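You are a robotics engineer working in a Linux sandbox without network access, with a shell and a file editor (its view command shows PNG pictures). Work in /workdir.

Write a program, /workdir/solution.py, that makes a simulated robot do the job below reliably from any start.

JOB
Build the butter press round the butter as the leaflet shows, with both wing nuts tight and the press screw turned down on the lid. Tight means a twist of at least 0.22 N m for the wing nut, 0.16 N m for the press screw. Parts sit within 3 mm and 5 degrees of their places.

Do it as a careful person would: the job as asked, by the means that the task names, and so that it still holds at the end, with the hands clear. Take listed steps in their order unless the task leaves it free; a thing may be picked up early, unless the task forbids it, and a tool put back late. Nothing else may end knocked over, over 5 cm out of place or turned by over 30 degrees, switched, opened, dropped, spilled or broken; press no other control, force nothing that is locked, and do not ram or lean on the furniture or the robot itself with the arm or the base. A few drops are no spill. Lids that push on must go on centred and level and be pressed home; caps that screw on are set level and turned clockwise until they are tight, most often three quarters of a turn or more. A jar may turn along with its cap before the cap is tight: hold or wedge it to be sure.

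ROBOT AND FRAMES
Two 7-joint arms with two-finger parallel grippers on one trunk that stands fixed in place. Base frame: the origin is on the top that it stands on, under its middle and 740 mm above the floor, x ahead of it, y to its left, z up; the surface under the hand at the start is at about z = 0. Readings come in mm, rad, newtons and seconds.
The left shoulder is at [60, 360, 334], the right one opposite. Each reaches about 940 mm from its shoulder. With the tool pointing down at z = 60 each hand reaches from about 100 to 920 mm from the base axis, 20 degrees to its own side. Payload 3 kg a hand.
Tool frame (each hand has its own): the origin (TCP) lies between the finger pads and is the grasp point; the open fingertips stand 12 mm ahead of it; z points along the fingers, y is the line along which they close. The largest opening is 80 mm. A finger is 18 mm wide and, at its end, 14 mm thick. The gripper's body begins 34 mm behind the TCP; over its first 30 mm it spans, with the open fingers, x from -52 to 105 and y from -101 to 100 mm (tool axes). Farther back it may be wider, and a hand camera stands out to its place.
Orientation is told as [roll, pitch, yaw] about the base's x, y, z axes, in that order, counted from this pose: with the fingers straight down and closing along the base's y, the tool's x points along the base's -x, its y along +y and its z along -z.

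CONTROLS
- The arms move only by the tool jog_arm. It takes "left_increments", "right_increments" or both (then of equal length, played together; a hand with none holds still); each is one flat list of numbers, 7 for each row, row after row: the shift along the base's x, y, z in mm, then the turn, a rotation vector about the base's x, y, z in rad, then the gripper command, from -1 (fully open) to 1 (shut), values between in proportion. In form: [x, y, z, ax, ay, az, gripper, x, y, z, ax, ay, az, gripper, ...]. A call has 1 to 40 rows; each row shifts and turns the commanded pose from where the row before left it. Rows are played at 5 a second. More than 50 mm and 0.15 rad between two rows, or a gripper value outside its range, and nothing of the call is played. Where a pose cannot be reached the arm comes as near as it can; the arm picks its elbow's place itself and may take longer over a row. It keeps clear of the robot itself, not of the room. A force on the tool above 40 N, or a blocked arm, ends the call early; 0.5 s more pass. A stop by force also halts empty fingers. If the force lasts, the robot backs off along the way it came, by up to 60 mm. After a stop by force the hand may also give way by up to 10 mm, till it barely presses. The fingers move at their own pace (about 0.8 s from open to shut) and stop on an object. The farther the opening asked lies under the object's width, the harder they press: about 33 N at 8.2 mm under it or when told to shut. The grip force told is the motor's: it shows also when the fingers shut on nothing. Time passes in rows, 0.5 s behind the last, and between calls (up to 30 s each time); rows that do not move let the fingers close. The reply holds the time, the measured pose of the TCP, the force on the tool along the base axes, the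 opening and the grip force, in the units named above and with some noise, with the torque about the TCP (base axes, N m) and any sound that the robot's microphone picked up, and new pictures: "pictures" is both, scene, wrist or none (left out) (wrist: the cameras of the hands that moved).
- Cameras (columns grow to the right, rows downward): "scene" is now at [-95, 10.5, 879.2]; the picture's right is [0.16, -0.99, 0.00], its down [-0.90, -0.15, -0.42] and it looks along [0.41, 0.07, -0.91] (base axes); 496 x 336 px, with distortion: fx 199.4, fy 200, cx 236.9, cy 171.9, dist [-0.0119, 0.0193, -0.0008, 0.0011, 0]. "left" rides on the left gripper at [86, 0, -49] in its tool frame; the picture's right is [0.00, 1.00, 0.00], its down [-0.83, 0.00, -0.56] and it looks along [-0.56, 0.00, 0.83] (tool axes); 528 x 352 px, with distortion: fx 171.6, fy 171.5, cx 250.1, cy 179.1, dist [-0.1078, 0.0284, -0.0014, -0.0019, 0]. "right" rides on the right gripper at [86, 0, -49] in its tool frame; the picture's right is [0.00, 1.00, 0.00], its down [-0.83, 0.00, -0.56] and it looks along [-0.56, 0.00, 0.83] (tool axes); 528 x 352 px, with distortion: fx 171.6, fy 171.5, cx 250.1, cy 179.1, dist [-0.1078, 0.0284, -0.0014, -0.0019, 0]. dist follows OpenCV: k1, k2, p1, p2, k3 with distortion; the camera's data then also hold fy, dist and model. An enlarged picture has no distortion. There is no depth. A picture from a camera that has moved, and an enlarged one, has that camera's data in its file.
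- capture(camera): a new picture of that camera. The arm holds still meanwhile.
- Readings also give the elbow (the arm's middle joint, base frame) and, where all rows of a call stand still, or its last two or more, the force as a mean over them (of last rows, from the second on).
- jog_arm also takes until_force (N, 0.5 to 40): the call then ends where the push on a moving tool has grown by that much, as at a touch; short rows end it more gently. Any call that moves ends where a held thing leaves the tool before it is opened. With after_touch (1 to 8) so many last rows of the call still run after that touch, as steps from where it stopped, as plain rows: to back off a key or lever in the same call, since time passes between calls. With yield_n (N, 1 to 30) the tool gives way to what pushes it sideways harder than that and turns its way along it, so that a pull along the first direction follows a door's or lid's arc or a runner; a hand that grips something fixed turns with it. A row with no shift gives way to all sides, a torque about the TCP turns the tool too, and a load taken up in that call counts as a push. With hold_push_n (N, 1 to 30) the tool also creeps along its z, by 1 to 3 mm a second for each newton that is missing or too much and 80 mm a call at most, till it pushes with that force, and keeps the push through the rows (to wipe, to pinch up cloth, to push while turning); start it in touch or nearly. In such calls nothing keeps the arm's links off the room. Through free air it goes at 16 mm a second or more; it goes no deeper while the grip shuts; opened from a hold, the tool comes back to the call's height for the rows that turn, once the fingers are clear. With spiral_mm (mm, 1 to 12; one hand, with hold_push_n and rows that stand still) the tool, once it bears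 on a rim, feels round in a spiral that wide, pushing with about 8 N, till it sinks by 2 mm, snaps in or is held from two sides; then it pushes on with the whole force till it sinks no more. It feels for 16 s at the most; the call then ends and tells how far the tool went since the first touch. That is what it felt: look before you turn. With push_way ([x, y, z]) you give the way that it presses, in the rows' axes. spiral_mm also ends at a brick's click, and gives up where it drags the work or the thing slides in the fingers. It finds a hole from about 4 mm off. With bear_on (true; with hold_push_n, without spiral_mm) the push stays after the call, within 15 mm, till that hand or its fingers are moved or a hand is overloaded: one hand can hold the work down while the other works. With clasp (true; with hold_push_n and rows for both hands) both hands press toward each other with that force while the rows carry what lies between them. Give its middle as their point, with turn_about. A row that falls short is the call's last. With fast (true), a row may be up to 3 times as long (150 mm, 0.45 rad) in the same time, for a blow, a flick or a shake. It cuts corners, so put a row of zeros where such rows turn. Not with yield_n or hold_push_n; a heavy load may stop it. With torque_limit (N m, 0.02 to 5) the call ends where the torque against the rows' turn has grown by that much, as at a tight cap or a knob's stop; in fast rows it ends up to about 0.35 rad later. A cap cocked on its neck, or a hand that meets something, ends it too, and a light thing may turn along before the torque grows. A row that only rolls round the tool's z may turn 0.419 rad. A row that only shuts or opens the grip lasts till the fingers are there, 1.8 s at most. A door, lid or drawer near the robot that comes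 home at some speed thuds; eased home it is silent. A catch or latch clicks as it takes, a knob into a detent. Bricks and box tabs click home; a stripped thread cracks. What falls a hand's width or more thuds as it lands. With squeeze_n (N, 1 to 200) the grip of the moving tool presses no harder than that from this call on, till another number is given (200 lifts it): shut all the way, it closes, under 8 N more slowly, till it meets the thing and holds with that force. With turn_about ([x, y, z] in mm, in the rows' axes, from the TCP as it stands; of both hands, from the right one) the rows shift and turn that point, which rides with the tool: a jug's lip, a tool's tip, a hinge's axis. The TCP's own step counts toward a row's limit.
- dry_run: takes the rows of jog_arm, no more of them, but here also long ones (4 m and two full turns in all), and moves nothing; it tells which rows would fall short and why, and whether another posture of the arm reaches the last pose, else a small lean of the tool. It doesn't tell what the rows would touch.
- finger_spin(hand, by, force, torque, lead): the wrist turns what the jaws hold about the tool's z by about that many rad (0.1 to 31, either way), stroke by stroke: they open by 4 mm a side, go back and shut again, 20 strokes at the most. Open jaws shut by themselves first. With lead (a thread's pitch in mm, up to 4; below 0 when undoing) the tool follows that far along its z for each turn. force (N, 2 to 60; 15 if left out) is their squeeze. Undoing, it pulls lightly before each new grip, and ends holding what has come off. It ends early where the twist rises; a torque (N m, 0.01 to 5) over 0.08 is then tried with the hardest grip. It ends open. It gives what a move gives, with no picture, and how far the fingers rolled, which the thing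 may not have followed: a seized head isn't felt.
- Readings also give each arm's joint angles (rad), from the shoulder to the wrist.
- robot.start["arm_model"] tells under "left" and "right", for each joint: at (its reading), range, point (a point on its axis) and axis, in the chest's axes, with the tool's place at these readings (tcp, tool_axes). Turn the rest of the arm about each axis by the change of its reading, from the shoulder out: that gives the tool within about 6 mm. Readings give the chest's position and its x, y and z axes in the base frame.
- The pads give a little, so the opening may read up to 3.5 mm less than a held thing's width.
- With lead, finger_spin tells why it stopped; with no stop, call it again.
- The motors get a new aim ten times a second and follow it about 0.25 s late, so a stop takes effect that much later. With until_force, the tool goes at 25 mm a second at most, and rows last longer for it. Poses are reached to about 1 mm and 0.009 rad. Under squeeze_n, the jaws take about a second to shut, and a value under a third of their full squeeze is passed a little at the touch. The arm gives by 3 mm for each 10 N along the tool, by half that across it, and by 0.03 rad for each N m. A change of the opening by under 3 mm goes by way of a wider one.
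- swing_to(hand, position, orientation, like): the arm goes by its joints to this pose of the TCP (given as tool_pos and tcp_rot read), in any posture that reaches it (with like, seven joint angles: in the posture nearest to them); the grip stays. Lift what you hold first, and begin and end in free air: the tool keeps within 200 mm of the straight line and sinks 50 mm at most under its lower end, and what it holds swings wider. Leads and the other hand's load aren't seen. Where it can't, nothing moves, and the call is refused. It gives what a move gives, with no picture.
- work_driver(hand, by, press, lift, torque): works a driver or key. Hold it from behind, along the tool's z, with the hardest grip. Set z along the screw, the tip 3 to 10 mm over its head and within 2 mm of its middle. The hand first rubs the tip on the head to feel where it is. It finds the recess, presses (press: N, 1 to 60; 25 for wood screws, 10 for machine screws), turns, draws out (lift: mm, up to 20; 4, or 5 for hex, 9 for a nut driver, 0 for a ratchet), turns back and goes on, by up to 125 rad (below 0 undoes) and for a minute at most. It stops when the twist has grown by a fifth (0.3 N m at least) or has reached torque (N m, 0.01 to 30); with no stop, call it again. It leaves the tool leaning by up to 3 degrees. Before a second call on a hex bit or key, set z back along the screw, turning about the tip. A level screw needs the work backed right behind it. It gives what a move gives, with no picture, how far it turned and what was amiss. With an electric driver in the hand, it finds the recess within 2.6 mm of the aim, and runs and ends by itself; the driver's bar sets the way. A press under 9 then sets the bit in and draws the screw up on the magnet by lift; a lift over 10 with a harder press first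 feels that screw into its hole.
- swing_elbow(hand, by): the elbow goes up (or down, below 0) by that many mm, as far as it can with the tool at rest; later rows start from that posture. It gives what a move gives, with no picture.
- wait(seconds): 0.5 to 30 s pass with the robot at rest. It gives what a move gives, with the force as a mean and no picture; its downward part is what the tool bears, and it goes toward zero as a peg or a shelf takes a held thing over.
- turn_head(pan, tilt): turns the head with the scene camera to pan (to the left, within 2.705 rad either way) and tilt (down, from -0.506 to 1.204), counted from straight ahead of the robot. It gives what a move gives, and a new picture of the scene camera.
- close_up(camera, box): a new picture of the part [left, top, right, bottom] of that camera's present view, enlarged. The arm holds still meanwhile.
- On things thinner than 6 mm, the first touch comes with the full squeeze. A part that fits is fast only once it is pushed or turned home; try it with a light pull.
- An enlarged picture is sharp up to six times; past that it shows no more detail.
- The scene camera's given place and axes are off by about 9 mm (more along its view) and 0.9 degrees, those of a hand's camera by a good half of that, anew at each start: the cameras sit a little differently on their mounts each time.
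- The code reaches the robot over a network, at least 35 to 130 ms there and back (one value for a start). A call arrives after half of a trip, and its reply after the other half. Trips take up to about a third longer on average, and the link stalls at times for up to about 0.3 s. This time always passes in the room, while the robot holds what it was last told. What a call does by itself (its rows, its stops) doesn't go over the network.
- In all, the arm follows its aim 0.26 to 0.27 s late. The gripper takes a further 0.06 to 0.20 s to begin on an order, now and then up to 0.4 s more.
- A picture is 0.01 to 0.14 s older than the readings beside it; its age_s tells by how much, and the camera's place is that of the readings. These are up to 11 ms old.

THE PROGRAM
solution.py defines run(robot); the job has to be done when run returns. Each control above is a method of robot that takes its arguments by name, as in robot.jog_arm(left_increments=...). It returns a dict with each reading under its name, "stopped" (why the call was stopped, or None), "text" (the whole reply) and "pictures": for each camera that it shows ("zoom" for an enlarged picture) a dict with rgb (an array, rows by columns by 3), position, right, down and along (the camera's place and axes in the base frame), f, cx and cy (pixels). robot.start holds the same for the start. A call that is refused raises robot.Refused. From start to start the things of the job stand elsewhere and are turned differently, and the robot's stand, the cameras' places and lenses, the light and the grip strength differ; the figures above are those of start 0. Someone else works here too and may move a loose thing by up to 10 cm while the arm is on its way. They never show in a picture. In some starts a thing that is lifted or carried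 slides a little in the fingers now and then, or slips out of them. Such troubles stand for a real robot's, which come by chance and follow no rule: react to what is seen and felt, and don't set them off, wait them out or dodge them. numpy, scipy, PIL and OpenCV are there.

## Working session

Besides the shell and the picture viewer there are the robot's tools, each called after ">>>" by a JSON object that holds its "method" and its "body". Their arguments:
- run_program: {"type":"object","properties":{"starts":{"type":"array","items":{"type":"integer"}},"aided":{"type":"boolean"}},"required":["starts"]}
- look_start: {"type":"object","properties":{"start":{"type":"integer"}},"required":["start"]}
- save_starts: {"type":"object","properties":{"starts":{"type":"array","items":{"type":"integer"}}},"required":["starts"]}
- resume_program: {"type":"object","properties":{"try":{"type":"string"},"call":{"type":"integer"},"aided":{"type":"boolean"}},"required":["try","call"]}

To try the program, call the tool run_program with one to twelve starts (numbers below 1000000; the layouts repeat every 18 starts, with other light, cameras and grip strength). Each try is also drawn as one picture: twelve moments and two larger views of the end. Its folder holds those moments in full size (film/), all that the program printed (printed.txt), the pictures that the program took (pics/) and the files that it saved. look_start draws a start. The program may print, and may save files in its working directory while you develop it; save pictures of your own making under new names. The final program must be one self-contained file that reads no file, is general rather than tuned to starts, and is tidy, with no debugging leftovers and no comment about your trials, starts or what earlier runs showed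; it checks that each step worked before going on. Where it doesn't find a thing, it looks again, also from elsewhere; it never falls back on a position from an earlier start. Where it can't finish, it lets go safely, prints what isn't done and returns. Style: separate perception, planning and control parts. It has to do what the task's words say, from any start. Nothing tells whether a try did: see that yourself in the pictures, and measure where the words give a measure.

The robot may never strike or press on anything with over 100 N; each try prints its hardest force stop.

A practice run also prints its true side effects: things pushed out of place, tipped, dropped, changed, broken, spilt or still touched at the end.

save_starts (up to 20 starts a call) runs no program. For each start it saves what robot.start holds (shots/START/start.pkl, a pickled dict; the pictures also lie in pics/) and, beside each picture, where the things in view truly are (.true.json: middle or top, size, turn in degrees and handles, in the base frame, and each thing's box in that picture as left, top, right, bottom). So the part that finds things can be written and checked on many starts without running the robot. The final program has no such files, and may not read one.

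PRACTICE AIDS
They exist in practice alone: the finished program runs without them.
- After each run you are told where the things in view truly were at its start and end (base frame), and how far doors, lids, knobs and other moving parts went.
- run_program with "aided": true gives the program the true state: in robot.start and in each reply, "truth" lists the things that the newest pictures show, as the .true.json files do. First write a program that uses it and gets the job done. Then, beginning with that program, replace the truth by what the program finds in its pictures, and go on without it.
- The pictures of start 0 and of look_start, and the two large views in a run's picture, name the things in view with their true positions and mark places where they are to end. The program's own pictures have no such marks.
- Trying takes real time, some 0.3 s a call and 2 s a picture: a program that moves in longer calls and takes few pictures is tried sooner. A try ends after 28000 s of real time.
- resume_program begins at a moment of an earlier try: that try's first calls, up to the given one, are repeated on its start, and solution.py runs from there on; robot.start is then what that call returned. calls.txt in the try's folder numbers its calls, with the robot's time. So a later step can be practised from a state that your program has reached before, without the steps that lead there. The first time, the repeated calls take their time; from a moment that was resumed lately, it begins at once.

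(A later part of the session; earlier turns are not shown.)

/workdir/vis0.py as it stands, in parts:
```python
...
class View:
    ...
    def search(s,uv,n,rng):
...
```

```bash
cd /workdir; for s in $(seq 100 111); do echo "=== $s"; grep -E "DROPPED|lies|TROUBLE|TEXT|stop|off |FAILED|END" runs/025_start$s/log.txt | cut -c1-190 | sed 's/; the commanded pose is now the measured one//'; python - <<EOF
import re
out=[]
for l in open('/workdir/runs/025_start$s/log.txt'):
    m=re.search(r'INHAND <(\w+) .*? err \[(.*?)\] (\S+) t(\d+)',l)
    if m:
        e=[float(x) for x in m[2].split()]
        out.append(m[1][:3]+('' if max(map(abs,e))<1.9 and int(m[4])<2 else '!'+str(e)+'t'+m[4]))
print(' '.join(out))
EOF
done
```

```text
=== 100
   1    2.5 off [0.80 -3.7 -1.10](0 0 0) [0.00 -0.42 0.13 2.33 0.05 1.23 0.10]
  51  115.9 off [-1.88 -2.48 -0.20](-0 -1 -2) [0.15 0.40 0.14 2.16 0.18 1.15 0.28]
 106  222.0 off [0.02 -2.27 -0.78](0 -2 0) [1.27 0.59 0.14 2.06 -0.23 0.65 -0.20]
 110  227.3 off [0.02 3.2 1.02](0 -2 0) [1.27 0.59 0.14 2.04 -0.23 0.66 -0.20]
 112  232.4 off [0.02 -0.75 -2.40](1 6 1) [1.01 0.43 0.03 2.28 -0.12 0.58 -0.28]
 115  237.9 off [0.26 0.30 2.30](6 -4 -1) [1.26 0.59 0.15 2.05 -0.24 0.65 -0.19]
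 133  268.2 off [-0.62 -0.34 -2.80](-2 -0 4) [0.55 0.34 -0.05 2.45 0.59 0.88 0.32]
 138  273.6 off [-1.02 0.96 1.80](-2 -1 -5) [0.55 0.34 -0.04 2.45 0.59 0.88 0.33]
 150  300.4 off [0.76 -2.38 -0.10](3 1 -2) [1.13 0.86 0.04 1.52 -0.04 0.77 1.57]
 154  306.2 off [-0.54 3.7 0.20](-3 -1 3) [1.13 0.84 0.04 1.56 -0.04 0.74 1.57]
 178  369.3 off [0.23 -0.46 -2.20](1 -2 -2) [-0.25 0.03 -0.21 2.93 0.49 0.61 0.18]
 185  382.1 off [-0.90 2.55 0.20](-0 2 0) [-0.29 -0.45 -0.14 2.50 0.23 1.44 0.63]
 210  434.4 TROUBLE screw the screw is not where it was
 213  440.6 off [-1.62 -1.10 1.80](4 -0 3) [0.16 -0.48 -0.04 2.56 -0.02 1.06 -2.92]
 232  481.6 off [1.04 -1.01 -2.20](2 -0 -1) [0.20 -0.07 -0.08 2.75 -0.01 0.46 -2.92]
 234  483.3 TROUBLE screw the screw is not where it was
 236  488.4 off [0.14 1.89 1.30](2 -2 -1) [0.17 -0.47 -0.04 2.55 -0.02 1.06 -2.90]
 261  538.8 off [-1.14 0.09 -2.30](0 2 -1) [0.50 0.42 0.42 1.99 0.39 1.10 0.82]
 264  544.5 off [0.82 -1.80 2.00](2 2 3) [0.08 0.36 0.11 2.22 0.13 1.15 0.19]
 271  555.3 off [-3.3 -1.00 -0.20](-1 4 0) [0.07 -0.01 0.11 2.05 0.15 1.68 0.24]
 280  572.4 off [-1.74 0.80 1.80](2 0 -2) [0.03 -0.01 -0.02 2.84 -0.01 0.31 -1.42]
 281  573.4 off [0.56 -1.50 -2.20](2 0 -2) [0.04 0.01 -0.02 2.83 -0.01 0.30 -1.42]
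 288  590.5 off [-1.27 1.79 0.20](-4 -4 2) [0.04 -0.01 -0.04 2.85 0.02 0.30 -1.44]
 293  597.1 off [3.3 -1.51 -0.10](-2 6 -0) [0.05 0.02 -0.04 2.82 0.01 0.30 -1.43]
 295  599.2 END 729.1 43.1
end end cla cla nut nut pla pla cla![-0.24, 0.15, 0.43]t2 cla lid lid but but sid sid end end sid sid
=== 101
  21   47.2 off [1.56 0.61 1.88](-4 4 -2) [0.88 0.17 0.19 2.01 -0.17 1.40 -0.26]
  24   53.7 off [-2.58 -1.04 -1.75](-8 -1 0) [0.85 -0.13 0.28 2.47 0.11 0.82 1.36]
  27   57.9 off [-1.10 1.36 -1.70](-0 -0 -0) [0.73 -0.04 0.17 2.12 0.06 1.08 1.18]
  49  111.7 off [1.06 -1.70 -1.07](2 0 2) [0.13 0.31 0.15 2.15 0.09 1.28 0.18]
  52  114.9 off [-3.1 2.10 1.53](2 0 0) [0.14 0.40 0.15 2.16 0.09 1.18 0.19]
  57  125.1 off [3.1 -1.45 -2.70](-6 -0 -1) [0.50 0.41 0.42 2.00 0.31 1.18 0.71]
  64  136.4 off [-2.79 1.42 1.60](4 -2 0) [0.14 0.41 0.15 2.16 0.09 1.17 0.18]
  66  138.7 off [0.21 0.52 -2.70](-4 -3 1) [0.14 0.34 0.15 2.15 0.09 1.25 0.19]
  68  142.4 off [0.81 -1.68 2.30](4 7 0) [0.12 0.07 0.15 1.96 0.12 1.71 0.20]
 101  214.7 off [-0.44 -1.82 1.20](2 -2 2) [0.96 0.08 0.15 2.56 -1.22 0.59 -0.93]
 104  219.7 off [-1.10 0.81 -2.20](-1 -1 -4) [1.13 0.48 0.13 2.24 -1.31 0.65 -0.74]
 109  225.7 off [2.10 0.51 1.60](-1 -1 -4) [1.13 0.48 0.13 2.24 -1.31 0.64 -0.74]
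 111  228.0 off [-2.10 -0.39 -1.90](-1 7 7) [1.11 0.38 0.17 2.28 -1.21 0.67 -0.83]
 113  233.1 off [1.50 1.71 2.30](-0 -2 -3) [0.93 0.01 0.17 2.15 -0.75 0.82 -1.57]
 122  249.9 TROUBLE screw the screw is not where it was
 143  289.9 TROUBLE screw the screw is not where it was
 163  331.7 off [-1.51 -0.63 -2.07](1 4 0) [0.05 0.28 0.13 2.19 0.05 1.27 0.11]
 166  334.7 off [1.70 -1.77 1.23](3 -3 1) [0.05 0.38 0.12 2.19 0.03 1.17 0.10]
 173  351.6 off [0.49 2.38 -0.20](-6 -2 1) [0.07 0.38 0.12 2.19 0.02 1.17 0.13]
 195  399.5 off [-0.91 1.81 1.00](-0 1 -2) [0.71 -0.10 0.24 2.61 0.04 0.63 -0.63]
 204  416.3 off [0.79 -2.93 -0.60](-2 -1 0) [0.54 -0.16 0.07 2.26 0.01 1.04 -1.01]
 221  449.1 off [-0.00 -2.48 1.30](-0 -0 -0) [0.01 -0.14 -0.03 2.83 -0.00 0.46 -1.28]
 231  468.6 off [0.74 -2.24 -0.97](5 0 -0) [0.44 0.25 0.01 2.60 0.33 0.87 0.16]
 235  473.7 off [-1.36 2.46 0.03](-6 -0 4) [0.45 0.25 0.02 2.60 0.32 0.87 0.18]
 237  480.1 off [1.93 -1.74 2.59](2 4 -4) [0.72 0.44 0.20 1.96 0.41 1.18 0.66]
 260  530.3 off [-1.33 -1.74 -1.20](-2 2 3) [-0.02 0.11 -0.04 2.67 0.01 0.36 -1.32]
 265  537.8 off [1.87 2.06 0.90](-0 -5 -2) [-0.03 0.12 -0.04 2.67 0.01 0.35 -1.33]
 267  540.1 off [-1.83 0.46 1.90](-1 3 -2) [-0.03 -0.01 -0.04 2.68 -0.00 0.48 -1.32]
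 268  541.2 END 682.5 41.3
end end lid lid cla cla end end cro cro sid sid cla![-0.41, 0.44, 0.28]t2 cla![-1.01, 0.37, -0.38]t2 sid sid
=== 102
   2    4.9 off [-1.60 -1.50 0.20](0 0 0) [0.20 -0.43 -0.06 2.33 -0.02 1.23 0.16]
  44  101.5 TROUBLE lid the lid is not where it was
 133  301.0 off [-2.02 4.2 -1.50](-6 -6 -4) [1.13 1.08 0.10 1.15 -0.12 0.91 -0.14]
 137  307.5 off [1.58 -2.27 0.40](2 2 6) [1.13 1.12 0.11 1.07 -0.12 0.96 -0.14]
 147  330.2 off [-4.4 1.77 -12.6](-1 3 -1) [1.11 1.03 0.14 0.49 -0.12 1.62 -0.20]
 147  330.2 TROUBLE screw the arm fell short
 148  331.3 off [0.10 1.30 -33.1](-2 -1 -0) [1.13 1.03 0.07 0.48 -0.06 1.63 -0.21]
 148  331.3 TROUBLE2 the arm fell short
 235  508.4 off [0.66 1.61 -1.90](-2 -2 3) [0.74 0.41 0.23 2.05 0.56 0.99 0.83]
 238  514.7 off [-0.18 -2.24 0.50](3 2 -2) [0.61 0.07 0.10 2.92 0.65 0.71 0.17]
 257  551.0 off [-1.64 0.31 -1.60](2 -3 -3) [0.79 -0.23 0.23 2.71 -0.17 0.83 -0.69]
 264  561.1 off [1.05 0.15 2.40](0 2 5) [0.64 0.44 0.00 2.32 -0.45 0.53 -0.71]
 266  563.3 END 723.6 51.6
lid lid cla cla end end nut nut scr scr sid sid sid sid end end cla![2.03, -0.78, 0.33]t0 cla cro cro
=== 103
  72  164.7 TROUBLE butter there is no free way for the butter
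  74  168.3 off [0.35 1.88 -1.20](-0 0 0) [-0.92 -0.03 0.48 3.0 0.75 0.56 0.23]
 131  298.2 off [1.41 -2.31 -1.47](-3 -0 -3) [0.55 -0.12 0.03 2.88 0.61 0.88 0.38]
 137  304.8 off [-1.44 2.10 0.73](4 -1 -0) [0.57 0.11 0.06 2.84 0.76 0.72 0.23]
 236  517.3 off [-0.08 -2.19 -0.58](-0 -3 4) [0.10 0.08 0.02 2.96 -0.38 0.24 -0.23]
 241  529.0 TEXT jog_arm heard: thud
 241  529.0 stop stopped in row 28 (right hand): the held thing left the tool [342.9 82.6 141.4] [-0.30 0.20 -0.20] [-0.03 -0.01 0.02]
 241  529.0 DROPPED lid from [342.9 82.6 141.4] origin [340.3 -309.9]
 242  529.0   lies [[[343.0 79.0 45.0] -102.0 0]] v242
 256  551.8   lies [[[343.0 79.0 45.0] -102.0 0]]
 285  607.7 off [-1.39 0.79 -1.90](0 2 4) [0.68 0.28 0.09 2.14 0.43 1.20 0.56]
 288  614.0 off [0.65 -1.77 1.30](-4 -2 -7) [0.36 0.37 -0.11 2.20 0.17 1.17 0.09]
 295  623.5 off [0.25 2.53 0.30](4 -3 1) [0.38 0.01 -0.14 2.03 0.12 1.69 0.18]
 333  703.2 END 840.6 44.4
nut nut![0.0, 0.23, 2.45]t0 but but cla![0.35, 1.27, -0.09]t3 cla![0.68, 0.91, -0.03]t3 sid sid pla pla sid sid end end![-0.0, 0.79, -0.4]t2 cla cla end![-1.17, 0.33, 2.69]t5 end![-1.06, 0.07, 2.3]t4 scr scr nut nut
=== 104
 160  354.3 off [-1.24 -1.80 0.60](-5 -2 3) [0.08 -0.01 -0.00 2.71 -0.01 0.44 1.61]
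 178  385.6 off [-0.46 -1.81 -1.90](1 2 3) [0.49 0.03 0.05 2.77 0.33 0.92 0.19]
 202  446.3 off [2.00 -0.06 -1.30](-2 3 -4) [-0.76 -0.45 0.26 2.49 0.38 1.47 0.53]
 220  479.5 END 630.8 37.1
sid sid lid lid sid sid end end end end cla cla scr scr cla![-0.16, -0.33, -0.47]t2 cla![-0.98, -0.08, -0.0]t2 but but nut nut
=== 105
  47  115.6 off [-1.02 -0.80 -1.90](2 2 0) [-0.01 0.06 -0.04 2.75 0.00 0.33 -1.56]
  52  122.0 off [0.38 0.60 2.20](2 2 2) [-0.01 0.06 -0.04 2.75 0.00 0.33 -1.57]
 101  223.0 off [0.35 -2.03 0.83](1 -2 0) [-0.02 0.03 0.46 2.63 -1.67 0.33 -0.97]
 107  230.7 off [-1.44 1.15 -2.17](1 -2 2) [0.00 0.20 0.46 2.57 -1.90 0.43 -0.74]
 111  240.1 off [2.27 0.33 1.30](-9 6 0) [-0.04 0.20 0.49 2.57 -1.87 0.43 -0.79]
 145  305.8 TROUBLE end there is no free way for the end
 146  307.4 TROUBLE2 there is no free way for the end
 147  310.9 off [-1.20 1.21 -1.50](4 -2 -4) [0.00 -0.10 1.03 2.23 -0.42 0.76 -1.86]
 151  320.3 TEXT swing_to heard: thud
 151  320.3 swing stopped stopped (right hand): the held thing left the tool [56.8 -880.3 421.3] [-1.53 -0.13 -0.04 1.99 0.00 1.29 0.01]
 151  320.3 TROUBLE end the hand met something on its way
 152  323.0 TEXT swing_to heard: thud, thud
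 170  355.4 TROUBLE crossbar the fingers met something beside the crossbar
 173  362.2 off [-1.75 1.80 1.00](2 -0 0) [0.47 -0.29 0.03 2.39 0.01 1.04 -1.15]
 213  444.0 off [-1.15 -0.64 -1.90](-2 -2 2) [0.25 -0.05 -0.04 2.73 -0.01 0.47 -2.77]
 215  445.1 TROUBLE screw the screw is not where it was
 217  449.4 off [1.55 0.16 2.20](-2 -2 2) [0.25 -0.17 -0.04 2.70 -0.01 0.61 -2.77]
 219  452.7 off [-1.25 -0.24 -2.00](7 1 -7) [0.26 -0.45 -0.04 2.54 -0.01 1.05 -2.75]
 239  493.4 TROUBLE screw the screw is not where it was
 273  564.6 END 681.8 50.4
sid sid cla cla sid![0.09, 0.3, 4.3]t0 sid![0.47, 0.05, 4.3]t0 end end cla cla![-1.24, 0.73, 1.34]t4 end![1.76, -0.41, 1.34]t3 cro cro lid lid
=== 106
  40   95.3 off [0.15 0.83 2.20](3 2 3) [1.30 0.53 0.11 2.03 -0.09 0.59 -0.54]
  46  103.5 off [-0.70 -0.75 -2.50](-5 2 1) [1.30 0.64 0.10 2.01 -0.12 0.50 -0.51]
  77  173.1 off [-2.53 0.62 0.30](-3 -1 2) [0.21 0.01 0.16 2.01 0.03 1.57 0.07]
 126  273.7 TROUBLE lid the fingers did not get the lid
 173  376.7 off [-1.01 2.20 -1.47](-3 -2 1) [0.99 0.49 0.32 2.24 -1.35 0.73 -0.71]
 177  381.4 off [1.49 -2.20 1.53](2 -1 -2) [0.98 0.50 0.32 2.23 -1.34 0.74 -0.74]
 204  436.2 off [-0.30 -0.49 -2.20](-1 0 4) [1.07 0.46 0.03 1.43 -0.01 1.24 -0.94]
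 256  553.9 off [-0.94 -0.89 -2.00](-2 -0 1) [0.24 0.43 0.01 2.10 -0.03 1.20 -0.02]
 282  604.8 END 744.0 44.6
nut nut end end sid sid cla cla lid lid cla![-0.05, -0.69, 0.13]t2 cla![-0.0, -1.02, -0.1]t2 nut nut but but scr scr end end sid sid
=== 107
  12   26.7 off [-1.20 -0.85 1.90](-2 1 -3) [0.52 -0.33 0.19 2.41 0.12 1.08 0.94]
  25   54.0 off [0.90 -2.32 -1.10](1 2 5) [0.83 0.07 0.12 1.99 0.05 1.10 1.23]
 104  220.6 stop stopped in row 7 (left hand): the held thing left the tool [187.3 -256.6 181.5] [-0.30 0.50 0.00] [0.01 0.03 0.01]
 104  220.6 DROPPED nut from [187.3 -256.6 181.5] origin [187.6 -257.1]
 105  220.6   lies [[[158.0 -242.0 8.0] -117.0 121] [[222.0 -329.0 11.0] -90.0 0]] v105
 107  225.8 off [-0.90 0.70 -2.00](2 0 -0) [1.04 0.46 0.06 1.44 -0.03 1.24 -0.92]
 125  259.9   lies [[[158.0 -242.0 8.0] -117.0 121] [[222.0 -329.0 11.0] -90.0 0]]
 162  336.9 off [1.87 1.97 0.70](-2 -2 -2) [0.38 0.11 0.01 1.90 0.06 1.73 0.10]
 171  355.0 off [-1.12 1.45 1.70](-0 5 2) [0.54 0.37 0.03 2.52 -0.03 0.26 -0.97]
 173  357.1 TROUBLE crossbar the fingers met something beside the crossbar
 175  363.3 off [1.38 -3.2 -0.20](-0 -5 -5) [0.52 -0.26 0.06 2.37 0.02 1.03 -1.00]
 198  406.3 TROUBLE crossbar the fingers met something beside the crossbar
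 225  467.8 off [1.65 0.33 -1.87](2 -1 2) [0.60 0.04 0.01 2.98 1.02 0.66 0.18]
 230  478.0 off [-2.31 -0.64 1.50](-4 1 -3) [0.76 0.60 0.18 1.71 0.38 1.25 0.72]
 300  635.0 END 784.9 56.4
scr scr cla cla sid sid end end end end cla![0.01, 0.5, 1.3]t3 cla![0.28, -0.03, 1.87]t3 but but lid lid sid sid
=== 108
  41   95.7 off [1.23 -0.14 2.00](-3 -2 2) [1.22 0.73 0.02 1.79 -0.03 0.61 0.27]
  44   99.8 stop stopped in row 1 (left hand): the force on the tool passed its limit at 40 N (the readings are from after the stop) [269.2 -253.7
  44   99.8 TROUBLE nut the fingers did not get the nut
  88  197.1 off [-1.20 -1.98 0.70](-4 -0 3) [0.20 0.00 0.00 2.65 -0.01 0.49 -3.0]
  94  205.6 off [0.76 2.01 -1.00](5 2 -7) [0.19 0.16 0.01 2.63 0.01 0.35 -3.0]
 189  411.4 off [-0.33 0.46 -2.24](2 1 -2) [-0.39 -0.03 -0.25 3.0 0.34 0.59 0.14]
 196  434.9 off [0.02 -1.12 2.30](-2 2 3) [-0.49 -0.07 -0.15 3.0 0.32 0.62 0.16]
 257  553.6 END 693.0 41.3
nut nut scr![0.36, 1.65, 0.41]t3 scr![-0.11, 1.62, -0.29]t3 end end sid sid lid lid end end but but sid sid cla cla cla cla
=== 109
 154  325.4 TROUBLE nut the nut is not where it was
 277  586.6 END 765.7 45.9
sid sid cla cla end end lid lid scr![0.58, -0.52, 0.1]t2 scr nut nut nut nut sid sid end end cla cla but but pla pla
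=== 110
 164  366.5 stop stopped in row 7 (left hand): the arm was blocked (arm near the other arm) [284.8 279.7 227.7] [-0.70 0.30 0.30] [0.01 -0.03 -0.0
 164  366.5 TROUBLE plate the hand met something on its way
 206  464.8 off [-110.6 -0.69 -128.3](-0 0 1) [1.18 0.51 0.09 1.70 -0.05 0.93 -3.3]
 206  464.8 TROUBLE side the arm fell short
 208  466.8 off [-0.20 0.00 -39.2](0 0 0) [1.18 0.51 0.09 1.70 -0.05 0.94 -3.3]
 208  466.8 TROUBLE2 the arm fell short
 209  467.9 off [-110.8 0.00 -127.5](0 0 0) [1.18 0.51 0.09 1.70 -0.05 0.94 -3.3]
 209  467.9 TROUBLE side the arm fell short
 210  468.9 off [0.00 0.00 -40.0](0 0 0) [1.18 0.51 0.09 1.70 -0.05 0.94 -3.3]
 210  468.9 TROUBLE2 the arm fell short
 211  470.2 off [-110.8 0.00 -127.5](0 0 0) [1.18 0.51 0.09 1.70 -0.05 0.94 -3.3]
 211  470.2 TROUBLE clamp the arm fell short
 212  471.2 off [-0.10 0.00 -40.0](0 0 0) [1.18 0.51 0.09 1.70 -0.05 0.94 -3.3]
 212  471.2 TROUBLE2 the arm fell short
 213  472.5 off [-110.8 0.00 -127.5](0 0 0) [1.18 0.51 0.09 1.70 -0.05 0.94 -3.3]
 213  472.5 TROUBLE clamp the arm fell short
 214  473.5 off [0.00 0.00 -40.0](0 0 0) [1.18 0.51 0.09 1.70 -0.05 0.94 -3.3]
 214  473.5 TROUBLE2 the arm fell short
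 215  474.7 off [-110.8 0.00 -127.5](0 0 0) [1.18 0.51 0.09 1.70 -0.05 0.94 -3.3]
 215  474.7 TROUBLE clamp the arm fell short
 216  475.7 off [0.00 0.00 -40.0](0 0 0) [1.18 0.51 0.09 1.70 -0.05 0.94 -3.3]
 216  475.7 TROUBLE2 the arm fell short
 217  476.9 off [-110.8 0.00 -127.5](0 0 0) [1.18 0.51 0.09 1.70 -0.05 0.94 -3.3]
 217  476.9 TROUBLE clamp the arm fell short
 218  477.9 off [0.00 0.00 -40.0](0 0 0) [1.18 0.51 0.09 1.70 -0.05 0.94 -3.3]
 218  477.9 TROUBLE2 the arm fell short
 219  479.8 off [-110.8 0.00 -127.5](0 0 0) [1.18 0.51 0.09 1.70 -0.05 0.94 -3.3]
 219  479.8 TROUBLE end the arm fell short
 220  480.8 off [0.00 0.00 -40.0](0 0 0) [1.18 0.51 0.09 1.70 -0.05 0.94 -3.3]
 220  480.8 TROUBLE2 the arm fell short
 221  482.5 off [-110.8 0.00 -127.5](0 0 0) [1.18 0.51 0.09 1.70 -0.05 0.94 -3.3]
 221  482.5 TROUBLE end the arm fell short
 222  483.5 off [0.00 0.00 -40.0](0 0 0) [1.18 0.51 0.09 1.70 -0.05 0.94 -3.3]
 222  483.5 TROUBLE2 the arm fell short
 222  483.5 END 610.3 48.6
sid sid scr scr lid lid nut nut end end cro cro pla pla
=== 111
 151  327.4 off [-0.43 -1.08 -2.00](-0 -2 -1) [0.14 0.38 0.13 2.21 0.13 1.14 0.22]
 204  435.0 off [-2.25 0.43 -1.50](2 2 -5) [0.24 -0.32 0.72 2.85 0.39 0.58 -1.01]
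 207  441.7 off [2.65 0.78 1.00](1 2 5) [-0.06 -0.01 -0.02 2.85 -0.01 0.31 -2.01]
 255  547.0 END 697.4 36.3
pla pla nut nut cla![-0.51, -0.61, 0.23]t3 cla![-0.04, -0.48, 0.3]t3 lid lid sid![0.12, 0.35, 4.9]t0 sid![-0.29, 0.24, 4.6]t0 end end scr![2.47, 0.58, 1.4]t2 scr![2.21, 0.47, 0.9]t2 cla cla sid sid end![1.81, -0.03, 0.9]t3 end![1.88, -0.48, 1.09]t3 but but
```

```bash
cd /workdir && ls && wc -l src/*.py && cat src/a_geometry.py src/b_kit.py
```

```text
allplan
ba1.py
ba2.py
ba3.py
ba4.py
build.py
dev.py
dev_reach.py
dv.py
e1.py
e2.py
e3.py
e4.py
ed.py
kin.py
lg
lib.py
mont.py
pics
runs
scenes.py
shots
solution.py
src
start0
t1.py
t2.py
t3.py
t4.py
t5.py
t6.py
tmp
vis0.py
vv.py
x1.py
x2.py
x3.py
x4.py
x5.py
x6.py
xlib.py
  200 src/a_geometry.py
  157 src/b_kit.py
  324 src/c_perception.py
  479 src/d_planning.py
  149 src/e_control.py
  333 src/f_job.py
 1642 total
"""Builds the butter press round the butter, step by step as its leaflet shows.

Lengths are in mm, angles in rad, and poses are 4 x 4 matrices in the base frame.
The file has five parts: geometry, the kit, perception, planning and control,
and at the end the job itself.
"""
import functools
import heapq
import itertools
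from dataclasses import dataclass, field

import cv2
import numpy as np
from scipy.spatial.transform import Rotation

# ======================================================================================
# Geometry
# ======================================================================================

UP = np.array([0.0, 0.0, 1.0])


def shift(x=0.0, y=0.0, z=0.0):
    pose = np.eye(4)
    pose[:3, 3] = x, y, z
    return pose


def turn(x=0.0, y=0.0, z=0.0):
    """The pose that turns by the rotation vector (x, y, z)."""
    pose = np.eye(4)
    pose[:3, :3] = cv2.Rodrigues(np.array([x, y, z], float))[0]
    return pose


def inverse(pose):
    result = np.eye(4)
    result[:3, :3] = pose[:3, :3].T
    result[:3, 3] = -pose[:3, :3].T @ pose[:3, 3]
    return result


def apply(pose, points):
    return np.asarray(points, float) @ pose[:3, :3].T + pose[:3, 3]


def rotation_vector(pose):
    return Rotation.from_matrix(pose[:3, :3]).as_rotvec()


def difference(start, end):
    """Shift and rotation vector, in base axes, that lead from one pose to another."""
    return np.r_[end[:3, 3] - start[:3, 3], rotation_vector(end[:3, :3] @ start[:3, :3].T)]


def advance(pose, step):
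    """The opposite of difference."""
    result = turn(*step[3:]) @ pose
    result[:3, 3] = pose[:3, 3] + step[:3]
    return result


def heading(pose):
    return float(np.arctan2(pose[1, 0], pose[0, 0]))


def wrap(angle):
    return (angle + np.pi) % (2 * np.pi) - np.pi


def unit(vectors):
    return vectors / (np.linalg.norm(vectors, axis=-1, keepdims=True) + 1e-12)


def norm(vector):
    return float(np.linalg.norm(vector))


def lean(pose):
    """How far a pose's z is from upright."""
    return float(np.arccos(min(abs(pose[2, 2]), 1)))


DOWN = np.diag([-1.0, 1.0, -1.0, 1.0])       # the tool at roll, pitch and yaw of zero


class Shape:
    """A rigid thing: solid boxes and upright cylinders, and the edges a camera can follow."""

    SPACING = 3.0

    def __init__(self):
        self.boxes, self.cylinders = [], []
        self.points, self.tangents = np.zeros((0, 3)), np.zeros((0, 3))

    def _add_edge(self, points, tangents):
        self.points = np.vstack([self.points, points])
        self.tangents = np.vstack([self.tangents, unit(tangents)])

    def line(self, start, end):
        start, span = np.array(start, float), np.subtract(end, start)
        count = int(np.clip(norm(span) / self.SPACING, 3, 24))
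        steps = np.linspace(0, 1, count + 2)[1:-1, None]
        self._add_edge(start + steps * span, np.tile(span, (count, 1)))
        return self

    def loop(self, corners):
        for start, end in zip(corners, corners[1:] + corners[:1]):
            self.line(start, end)
        return self

    def rectangle(self, x, y, z):
        return self.loop([(x[0], y[0], z), (x[1], y[0], z), (x[1], y[1], z), (x[0], y[1], z)])

    def circle(self, x, y, z, radius):
        angles = np.linspace(0, 2 * np.pi, int(np.clip(4 * radius, 18, 40)), endpoint=False)
        outward = np.c_[np.cos(angles), np.sin(angles), 0 * angles]
        self._add_edge([x, y, z] + radius * outward, np.cross(UP, outward))
        return self

    def solid(self, x, y, z):
        self.boxes.append(np.sort(np.array([x, y, z], float), axis=1).T)
        return self

    def box(self, x, y, z, chamfer=0.0):
        """A solid box with its edges; the lower ones may be chamfered."""
        self.solid(x, y, (z[0] + chamfer, z[1]))
        self.rectangle(x, y, z[1]).rectangle(x, y, z[0] + chamfer)
        for corner in itertools.product(x, y):
            self.line((*corner, z[0] + chamfer), (*corner, z[1]))
        if chamfer:
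            x, y = ((low + chamfer, high - chamfer) for low, high in (sorted(x), sorted(y)))
            self.solid(x, y, z).rectangle(x, y, z[0])
        return self

    def cylinder(self, x, y, radius, z, rims=()):
        self.cylinders.append((x, y, radius, *z))
        for height in rims:
            self.circle(x, y, height, radius)
        return self

    def joined(self, other, pose):
        """This shape together with another that stands upright in it."""
        whole = Shape()
        corners = (apply(pose, list(itertools.product(*box.T))) for box in other.boxes)
        whole.boxes = self.boxes + [np.array([points.min(0), points.max(0)]) for points in corners]
        whole.cylinders = self.cylinders + [(*apply(pose, [x, y, 0])[:2], radius, low + pose[2, 3], high + pose[2, 3])
                                            for x, y, radius, low, high in other.cylinders]
        whole._add_edge(self.points, self.tangents)
        whole._add_edge(apply(pose, other.points), other.tangents @ pose[:3, :3].T)
        return whole

    def hull_boxes(self):
        """Lower and upper corners of boxes that hold all the solids."""
        rounds = [[(x - r, y - r, low), (x + r, y + r, high)] for x, y, r, low, high in self.cylinders]
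        return np.array(self.boxes + rounds, float)

    def corners(self):
        boxes = self.hull_boxes()
        return np.array(list(itertools.product(*zip(boxes[:, 0].min(0), boxes[:, 1].max(0)))))

    def centre(self):
        return self.corners().mean(0)

    def edges_from(self, eye):
        """Points and tangents of all edges, with the cylinders' outlines as seen from eye."""
        points, tangents = [self.points], [self.tangents]
        for x, y, radius, low, high in self.cylinders:
            distance = np.hypot(eye[0] - x, eye[1] - y)
            if distance > radius:
                heights = np.linspace(low, high, int(np.clip((high - low) / 2.5, 4, 14)) + 2)[1:-1]
                toward = np.arctan2(eye[1] - y, eye[0] - x)
                for angle in toward + np.array([-1, 1]) * np.arccos(radius / distance):
                    foot = [x + radius * np.cos(angle), y + radius * np.sin(angle), 0]
                    points.append(foot + heights[:, None] * UP)
                    tangents.append(np.tile(UP, (len(heights), 1)))
        return np.vstack(points), np.vstack(tangents)

    def blocks(self, eye, points, shrink=0.2):
        """Which of the straight ways from eye to the points pass through a solid."""
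        way = points - eye
        way[np.abs(way) < 1e-9] = 1e-9
        blocked = np.zeros(len(points), bool)
        for low, high in self.boxes:
            a, b = (low + shrink - eye) / way, (high - shrink - eye) / way
            blocked |= np.minimum(a, b).max(1).clip(min=0) < np.maximum(a, b).min(1).clip(max=1)
        for x, y, radius, low, high in self.cylinders:
            offset = eye[:2] - [x, y]
            square = (way[:, :2] ** 2).sum(1)
            middle = -way[:, :2] @ offset / square
            half = middle ** 2 - (offset @ offset - (radius - shrink) ** 2) / square
            half = np.sqrt(half.clip(min=0))
            a, b = (low + shrink - eye[2]) / way[:, 2], (high - shrink - eye[2]) / way[:, 2]
            enter = np.maximum(middle - half, np.minimum(a, b)).clip(min=0)
            blocked |= enter < np.minimum(middle + half, np.maximum(a, b)).clip(max=1)
        return blocked


def span(half):
    return (-half, half)


# ======================================================================================
# The kit. A part's origin is the middle of its underside; the board's x is its long axis.
# ======================================================================================

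TOP = 28.0                      # height of the board's top
RIM = TOP + 64.0                # height of the mould's rim
SHOULDER, STUD = 126.0, 158.0   # heights of the posts' shoulders and of their threaded tips
POST = 108.0                    # from the board's middle to a post

# Colours as redness, blueness and brightness against the mat (logarithms), and their spreads.
DARK_WOOD = (0.41, -0.08, -0.40), (0.12, 0.12, 0.45)
BROWN_WOOD = (0.47, -0.28, -0.25), (0.10, 0.12, 0.60)
AMBER_WOOD = (0.40, -0.28, 0.15), (0.10, 0.12, 0.40)
PALE_WOOD = (0.30, -0.17, 0.33), (0.10, 0.12, 0.35)
YELLOW = (0.23, -0.38, 0.52), (0.10, 0.15, 0.35)
BRASS = (0.35, -0.65, 0.10), (0.22, 0.33, 1.00)
WHITE = (0.16, 0.07, 0.50), (0.09, 0.10, 0.40)


@dataclass(eq=False)
class Kind:
    """A sort of thing as it stands on the table."""
    shape: Shape
    foot: float                 # height of its underside
    patches: list               # colour, x values, y values and height of spots on its upper faces
    period: float = np.pi       # the turn after which it looks the same; 0 if it is round
    holder: str = ""            # what it comes standing in
    sockets: tuple = ()         # and where in that


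@dataclass(eq=False)
class Thing:
    name: str
    shape: Shape
    pose: np.ndarray = field(default_factory=shift)
    kind: Kind = None

    def centre(self):
        return apply(self.pose, self.shape.centre())

    def at(self, pose):
        return Thing(self.name, self.shape, pose, self.kind)


def board_shape():
    shape = Shape().box(span(130), span(70), (0, TOP)).rectangle(span(35.7), span(17.6), TOP)
    for sign in (-1, 1):
        shape.rectangle(span(78.75), (sign * 26.9, sign * 42.1), TOP)
        shape.cylinder(sign * POST, 0, 12, (TOP, TOP + 3), rims=[TOP + 3])
        shape.cylinder(sign * POST, 0, 8, (TOP + 3, SHOULDER), rims=[SHOULDER])
        shape.cylinder(sign * POST, 0, 4, (SHOULDER, STUD))
    return shape


def side_shape():
    """The grooves face the side's +y."""
    shape = Shape().solid(span(78), (-7, 2), (0, 74))
    for x in (-78, -63.5), span(49.5), (63.5, 78):
        shape.solid(x, (0, 7), (0, 74))
    half = [(78, -7), (78, 7), (63.5, 7), (63.5, 2), (49.5, 2), (49.5, 7)]
    outline = half + [(-x, y) for x, y in half[::-1]]
    for x, y in itertools.product(span(78), span(7)):
        shape.line((x, y, 2), (x, y, 74))
    return shape.loop([(x, y, 74) for x, y in outline]).rectangle(span(78), span(7), 2)


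def clamp_shape():
    shape = Shape().solid(span(6.5), span(49.25), (29, 36)).rectangle(span(6.5), span(49.25), 36)
    for sign in (-1, 1):
        shape.solid(span(6.5), (sign * 42, sign * 49.25), (0, 36))
        shape.line((sign * 6.5, -42, 29), (sign * 6.5, 42, 29))
        for x in span(6.5):
            shape.line((x, sign * 49.25, 2), (x, sign * 49.25, 36)).line((x, sign * 42, 2), (x, sign * 42, 29))
    return shape


def crossbar_shape():
    shape = Shape().box(span(125), span(17), (0, 20)).circle(0, 0, 22, 12).circle(0, 0, 22, 7)
    return shape.circle(-POST, 0, 20, 4.7).circle(POST, 0, 20, 4.7)


def nut_shape():
    shape = Shape().cylinder(0, 0, 8.9, (0.5, 13), rims=[0.5, 12.6]).circle(0, 0, 13, 4.1)
    for sign in (-1, 1):
        shape.solid((sign * 8, sign * 15), span(2), (7, 15)).solid((sign * 14, sign * 20), span(2), (13, 22))
        for y in span(2):
            wing = [(sign * x, y, z) for x, z in ((8.5, 14.5), (15, 22), (20, 22), (21, 16), (16, 9))]
            for start, end in zip(wing, wing[1:]):
                shape.line(start, end)
    return shape


def screw_shape():
    shape = Shape().cylinder(0, 0, 4.5, (0, 14)).cylinder(0, 0, 6, (14, 52))
    return shape.cylinder(0, 0, 20.3, (52, 72), rims=[53, 71])


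def butter_shape():
    shape = Shape().solid(span(45), span(23), (0, 39)).rectangle(span(45.2), span(23.2), 39.2)
    for corner in itertools.product(span(45.2), span(23.2)):
        shape.line((*corner, 2), (*corner, 38))
    return shape.rectangle(span(45.2), span(23.2), 0.8)


KINDS = {
    "board": Kind(board_shape(), 0, [(DARK_WOOD, (-120, -60, 0, 60, 120), (-56, 56), TOP)]),
    "crossbar": Kind(crossbar_shape(), 0, [(DARK_WOOD, (-90, -60, -30, 30, 60, 90), (0,), 20)]),
    "rack": Kind(Shape().box(span(90), span(48), (0, 18)), 0, [(BROWN_WOOD, (-84, 84), (-42, 0, 42), 18)]),
    "side": Kind(side_shape(), 8, [(PALE_WOOD, (-70, -35, 0, 35, 70), (0,), 74)], 2 * np.pi, "rack", [(0, 26)]),
    "block": Kind(Shape().box(span(85), span(43), (0, 24)), 0, [(BROWN_WOOD, (-78, -30, 28, 78), (-37, 37), 24)]),
    "end": Kind(Shape().box(span(6.5), span(32), (0, 64), chamfer=2), 8,
                [(PALE_WOOD, (0,), (-24, -8, 8, 24), 64)], np.pi, "block", [(-60, 0), (0, 0)]),
    "screw": Kind(screw_shape(), 8, [(DARK_WOOD, (-11, 0, 11), (-11, 0, 11), 72)], 0, "block", [(57.5, 0)]),
    "butter": Kind(butter_shape(), 4, [(YELLOW, (-35, 0, 35), (-14, 14), 40)]),
    "lid": Kind(Shape().box(span(49), span(26.5), (0, 14), chamfer=2).cylinder(0, 0, 12, (14, 34), rims=[34]), 0,
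                [(PALE_WOOD, (-40, 40), (-18, 18), 14), (DARK_WOOD, (-5, 5), (-5, 5), 34)]),
    "plate": Kind(Shape().box(span(49), span(26.5), (6, 18)).solid(span(35), span(17), (0, 6)), 0,
                  [(AMBER_WOOD, (-40, 0, 40), (-18, 0, 18), 18)]),
    "clamp": Kind(clamp_shape(), 0, [(BRASS, (0,), (-40, -20, 0, 20, 40), 36)]),
    "nut": Kind(nut_shape(), 0, [(BRASS, (0,), (-6, 6), 13), (BRASS, (-17, 17), (0,), 22),
                                 (BRASS, (-11, 11), (0,), 17)]),
}
COUNTS = {"side": 2, "end": 2, "clamp": 2, "nut": 2}
DISH = Shape().solid(span(62), span(42), (-4, 8))       # under the butter, from the butter's origin
LEAFLET_LEAN = 0.46
CLUTTER_HEIGHT = 100.0


def finger_shape(opening):
    shape = Shape()
    for sign in (-1, 1):
        for x, y, z in (9.5, (0, 14.5), (-8, 12)), (11, (7, 22), (-19, -8)), (13, (10, 27), (-34, -19)):
            shape.solid(span(x), sign * (opening / 2 + np.array(y)), z)
    return shape


HAND_BODY = (Shape().solid(span(22), span(101), (-50, -34)).solid(span(32), span(101), (-100, -50))
             .solid((-52, 0), span(15), (-76, -44))             # the plug
             .solid((0, 105), span(16), (-80, -34))             # the camera and its bracket
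             .solid(span(50), span(50), (-290, -100))           # the wrist
             .solid(span(24), (-92, 0), (-158, -108)))          # and its handle
FOREARM = Shape().solid(span(52), (-55, 130), (-260, 52))
HAND_OUTLINE = (105, 0, -50), (-52, 0, -60), (0, -101, -50), (0, 101, -50)
FINGER_EDGE = -9.5, 0, 12       # the edge of the fingertips that is lowest when the hand is tilted


def visible_hand(opening):
    """What the hand's camera sees of its own hand."""
    return finger_shape(opening + 0.6).solid(span(23), span(101), (-70, -35))


def hand_shape(opening):
    shape = finger_shape(opening)
    shape.boxes += HAND_BODY.boxes
    return shape
```

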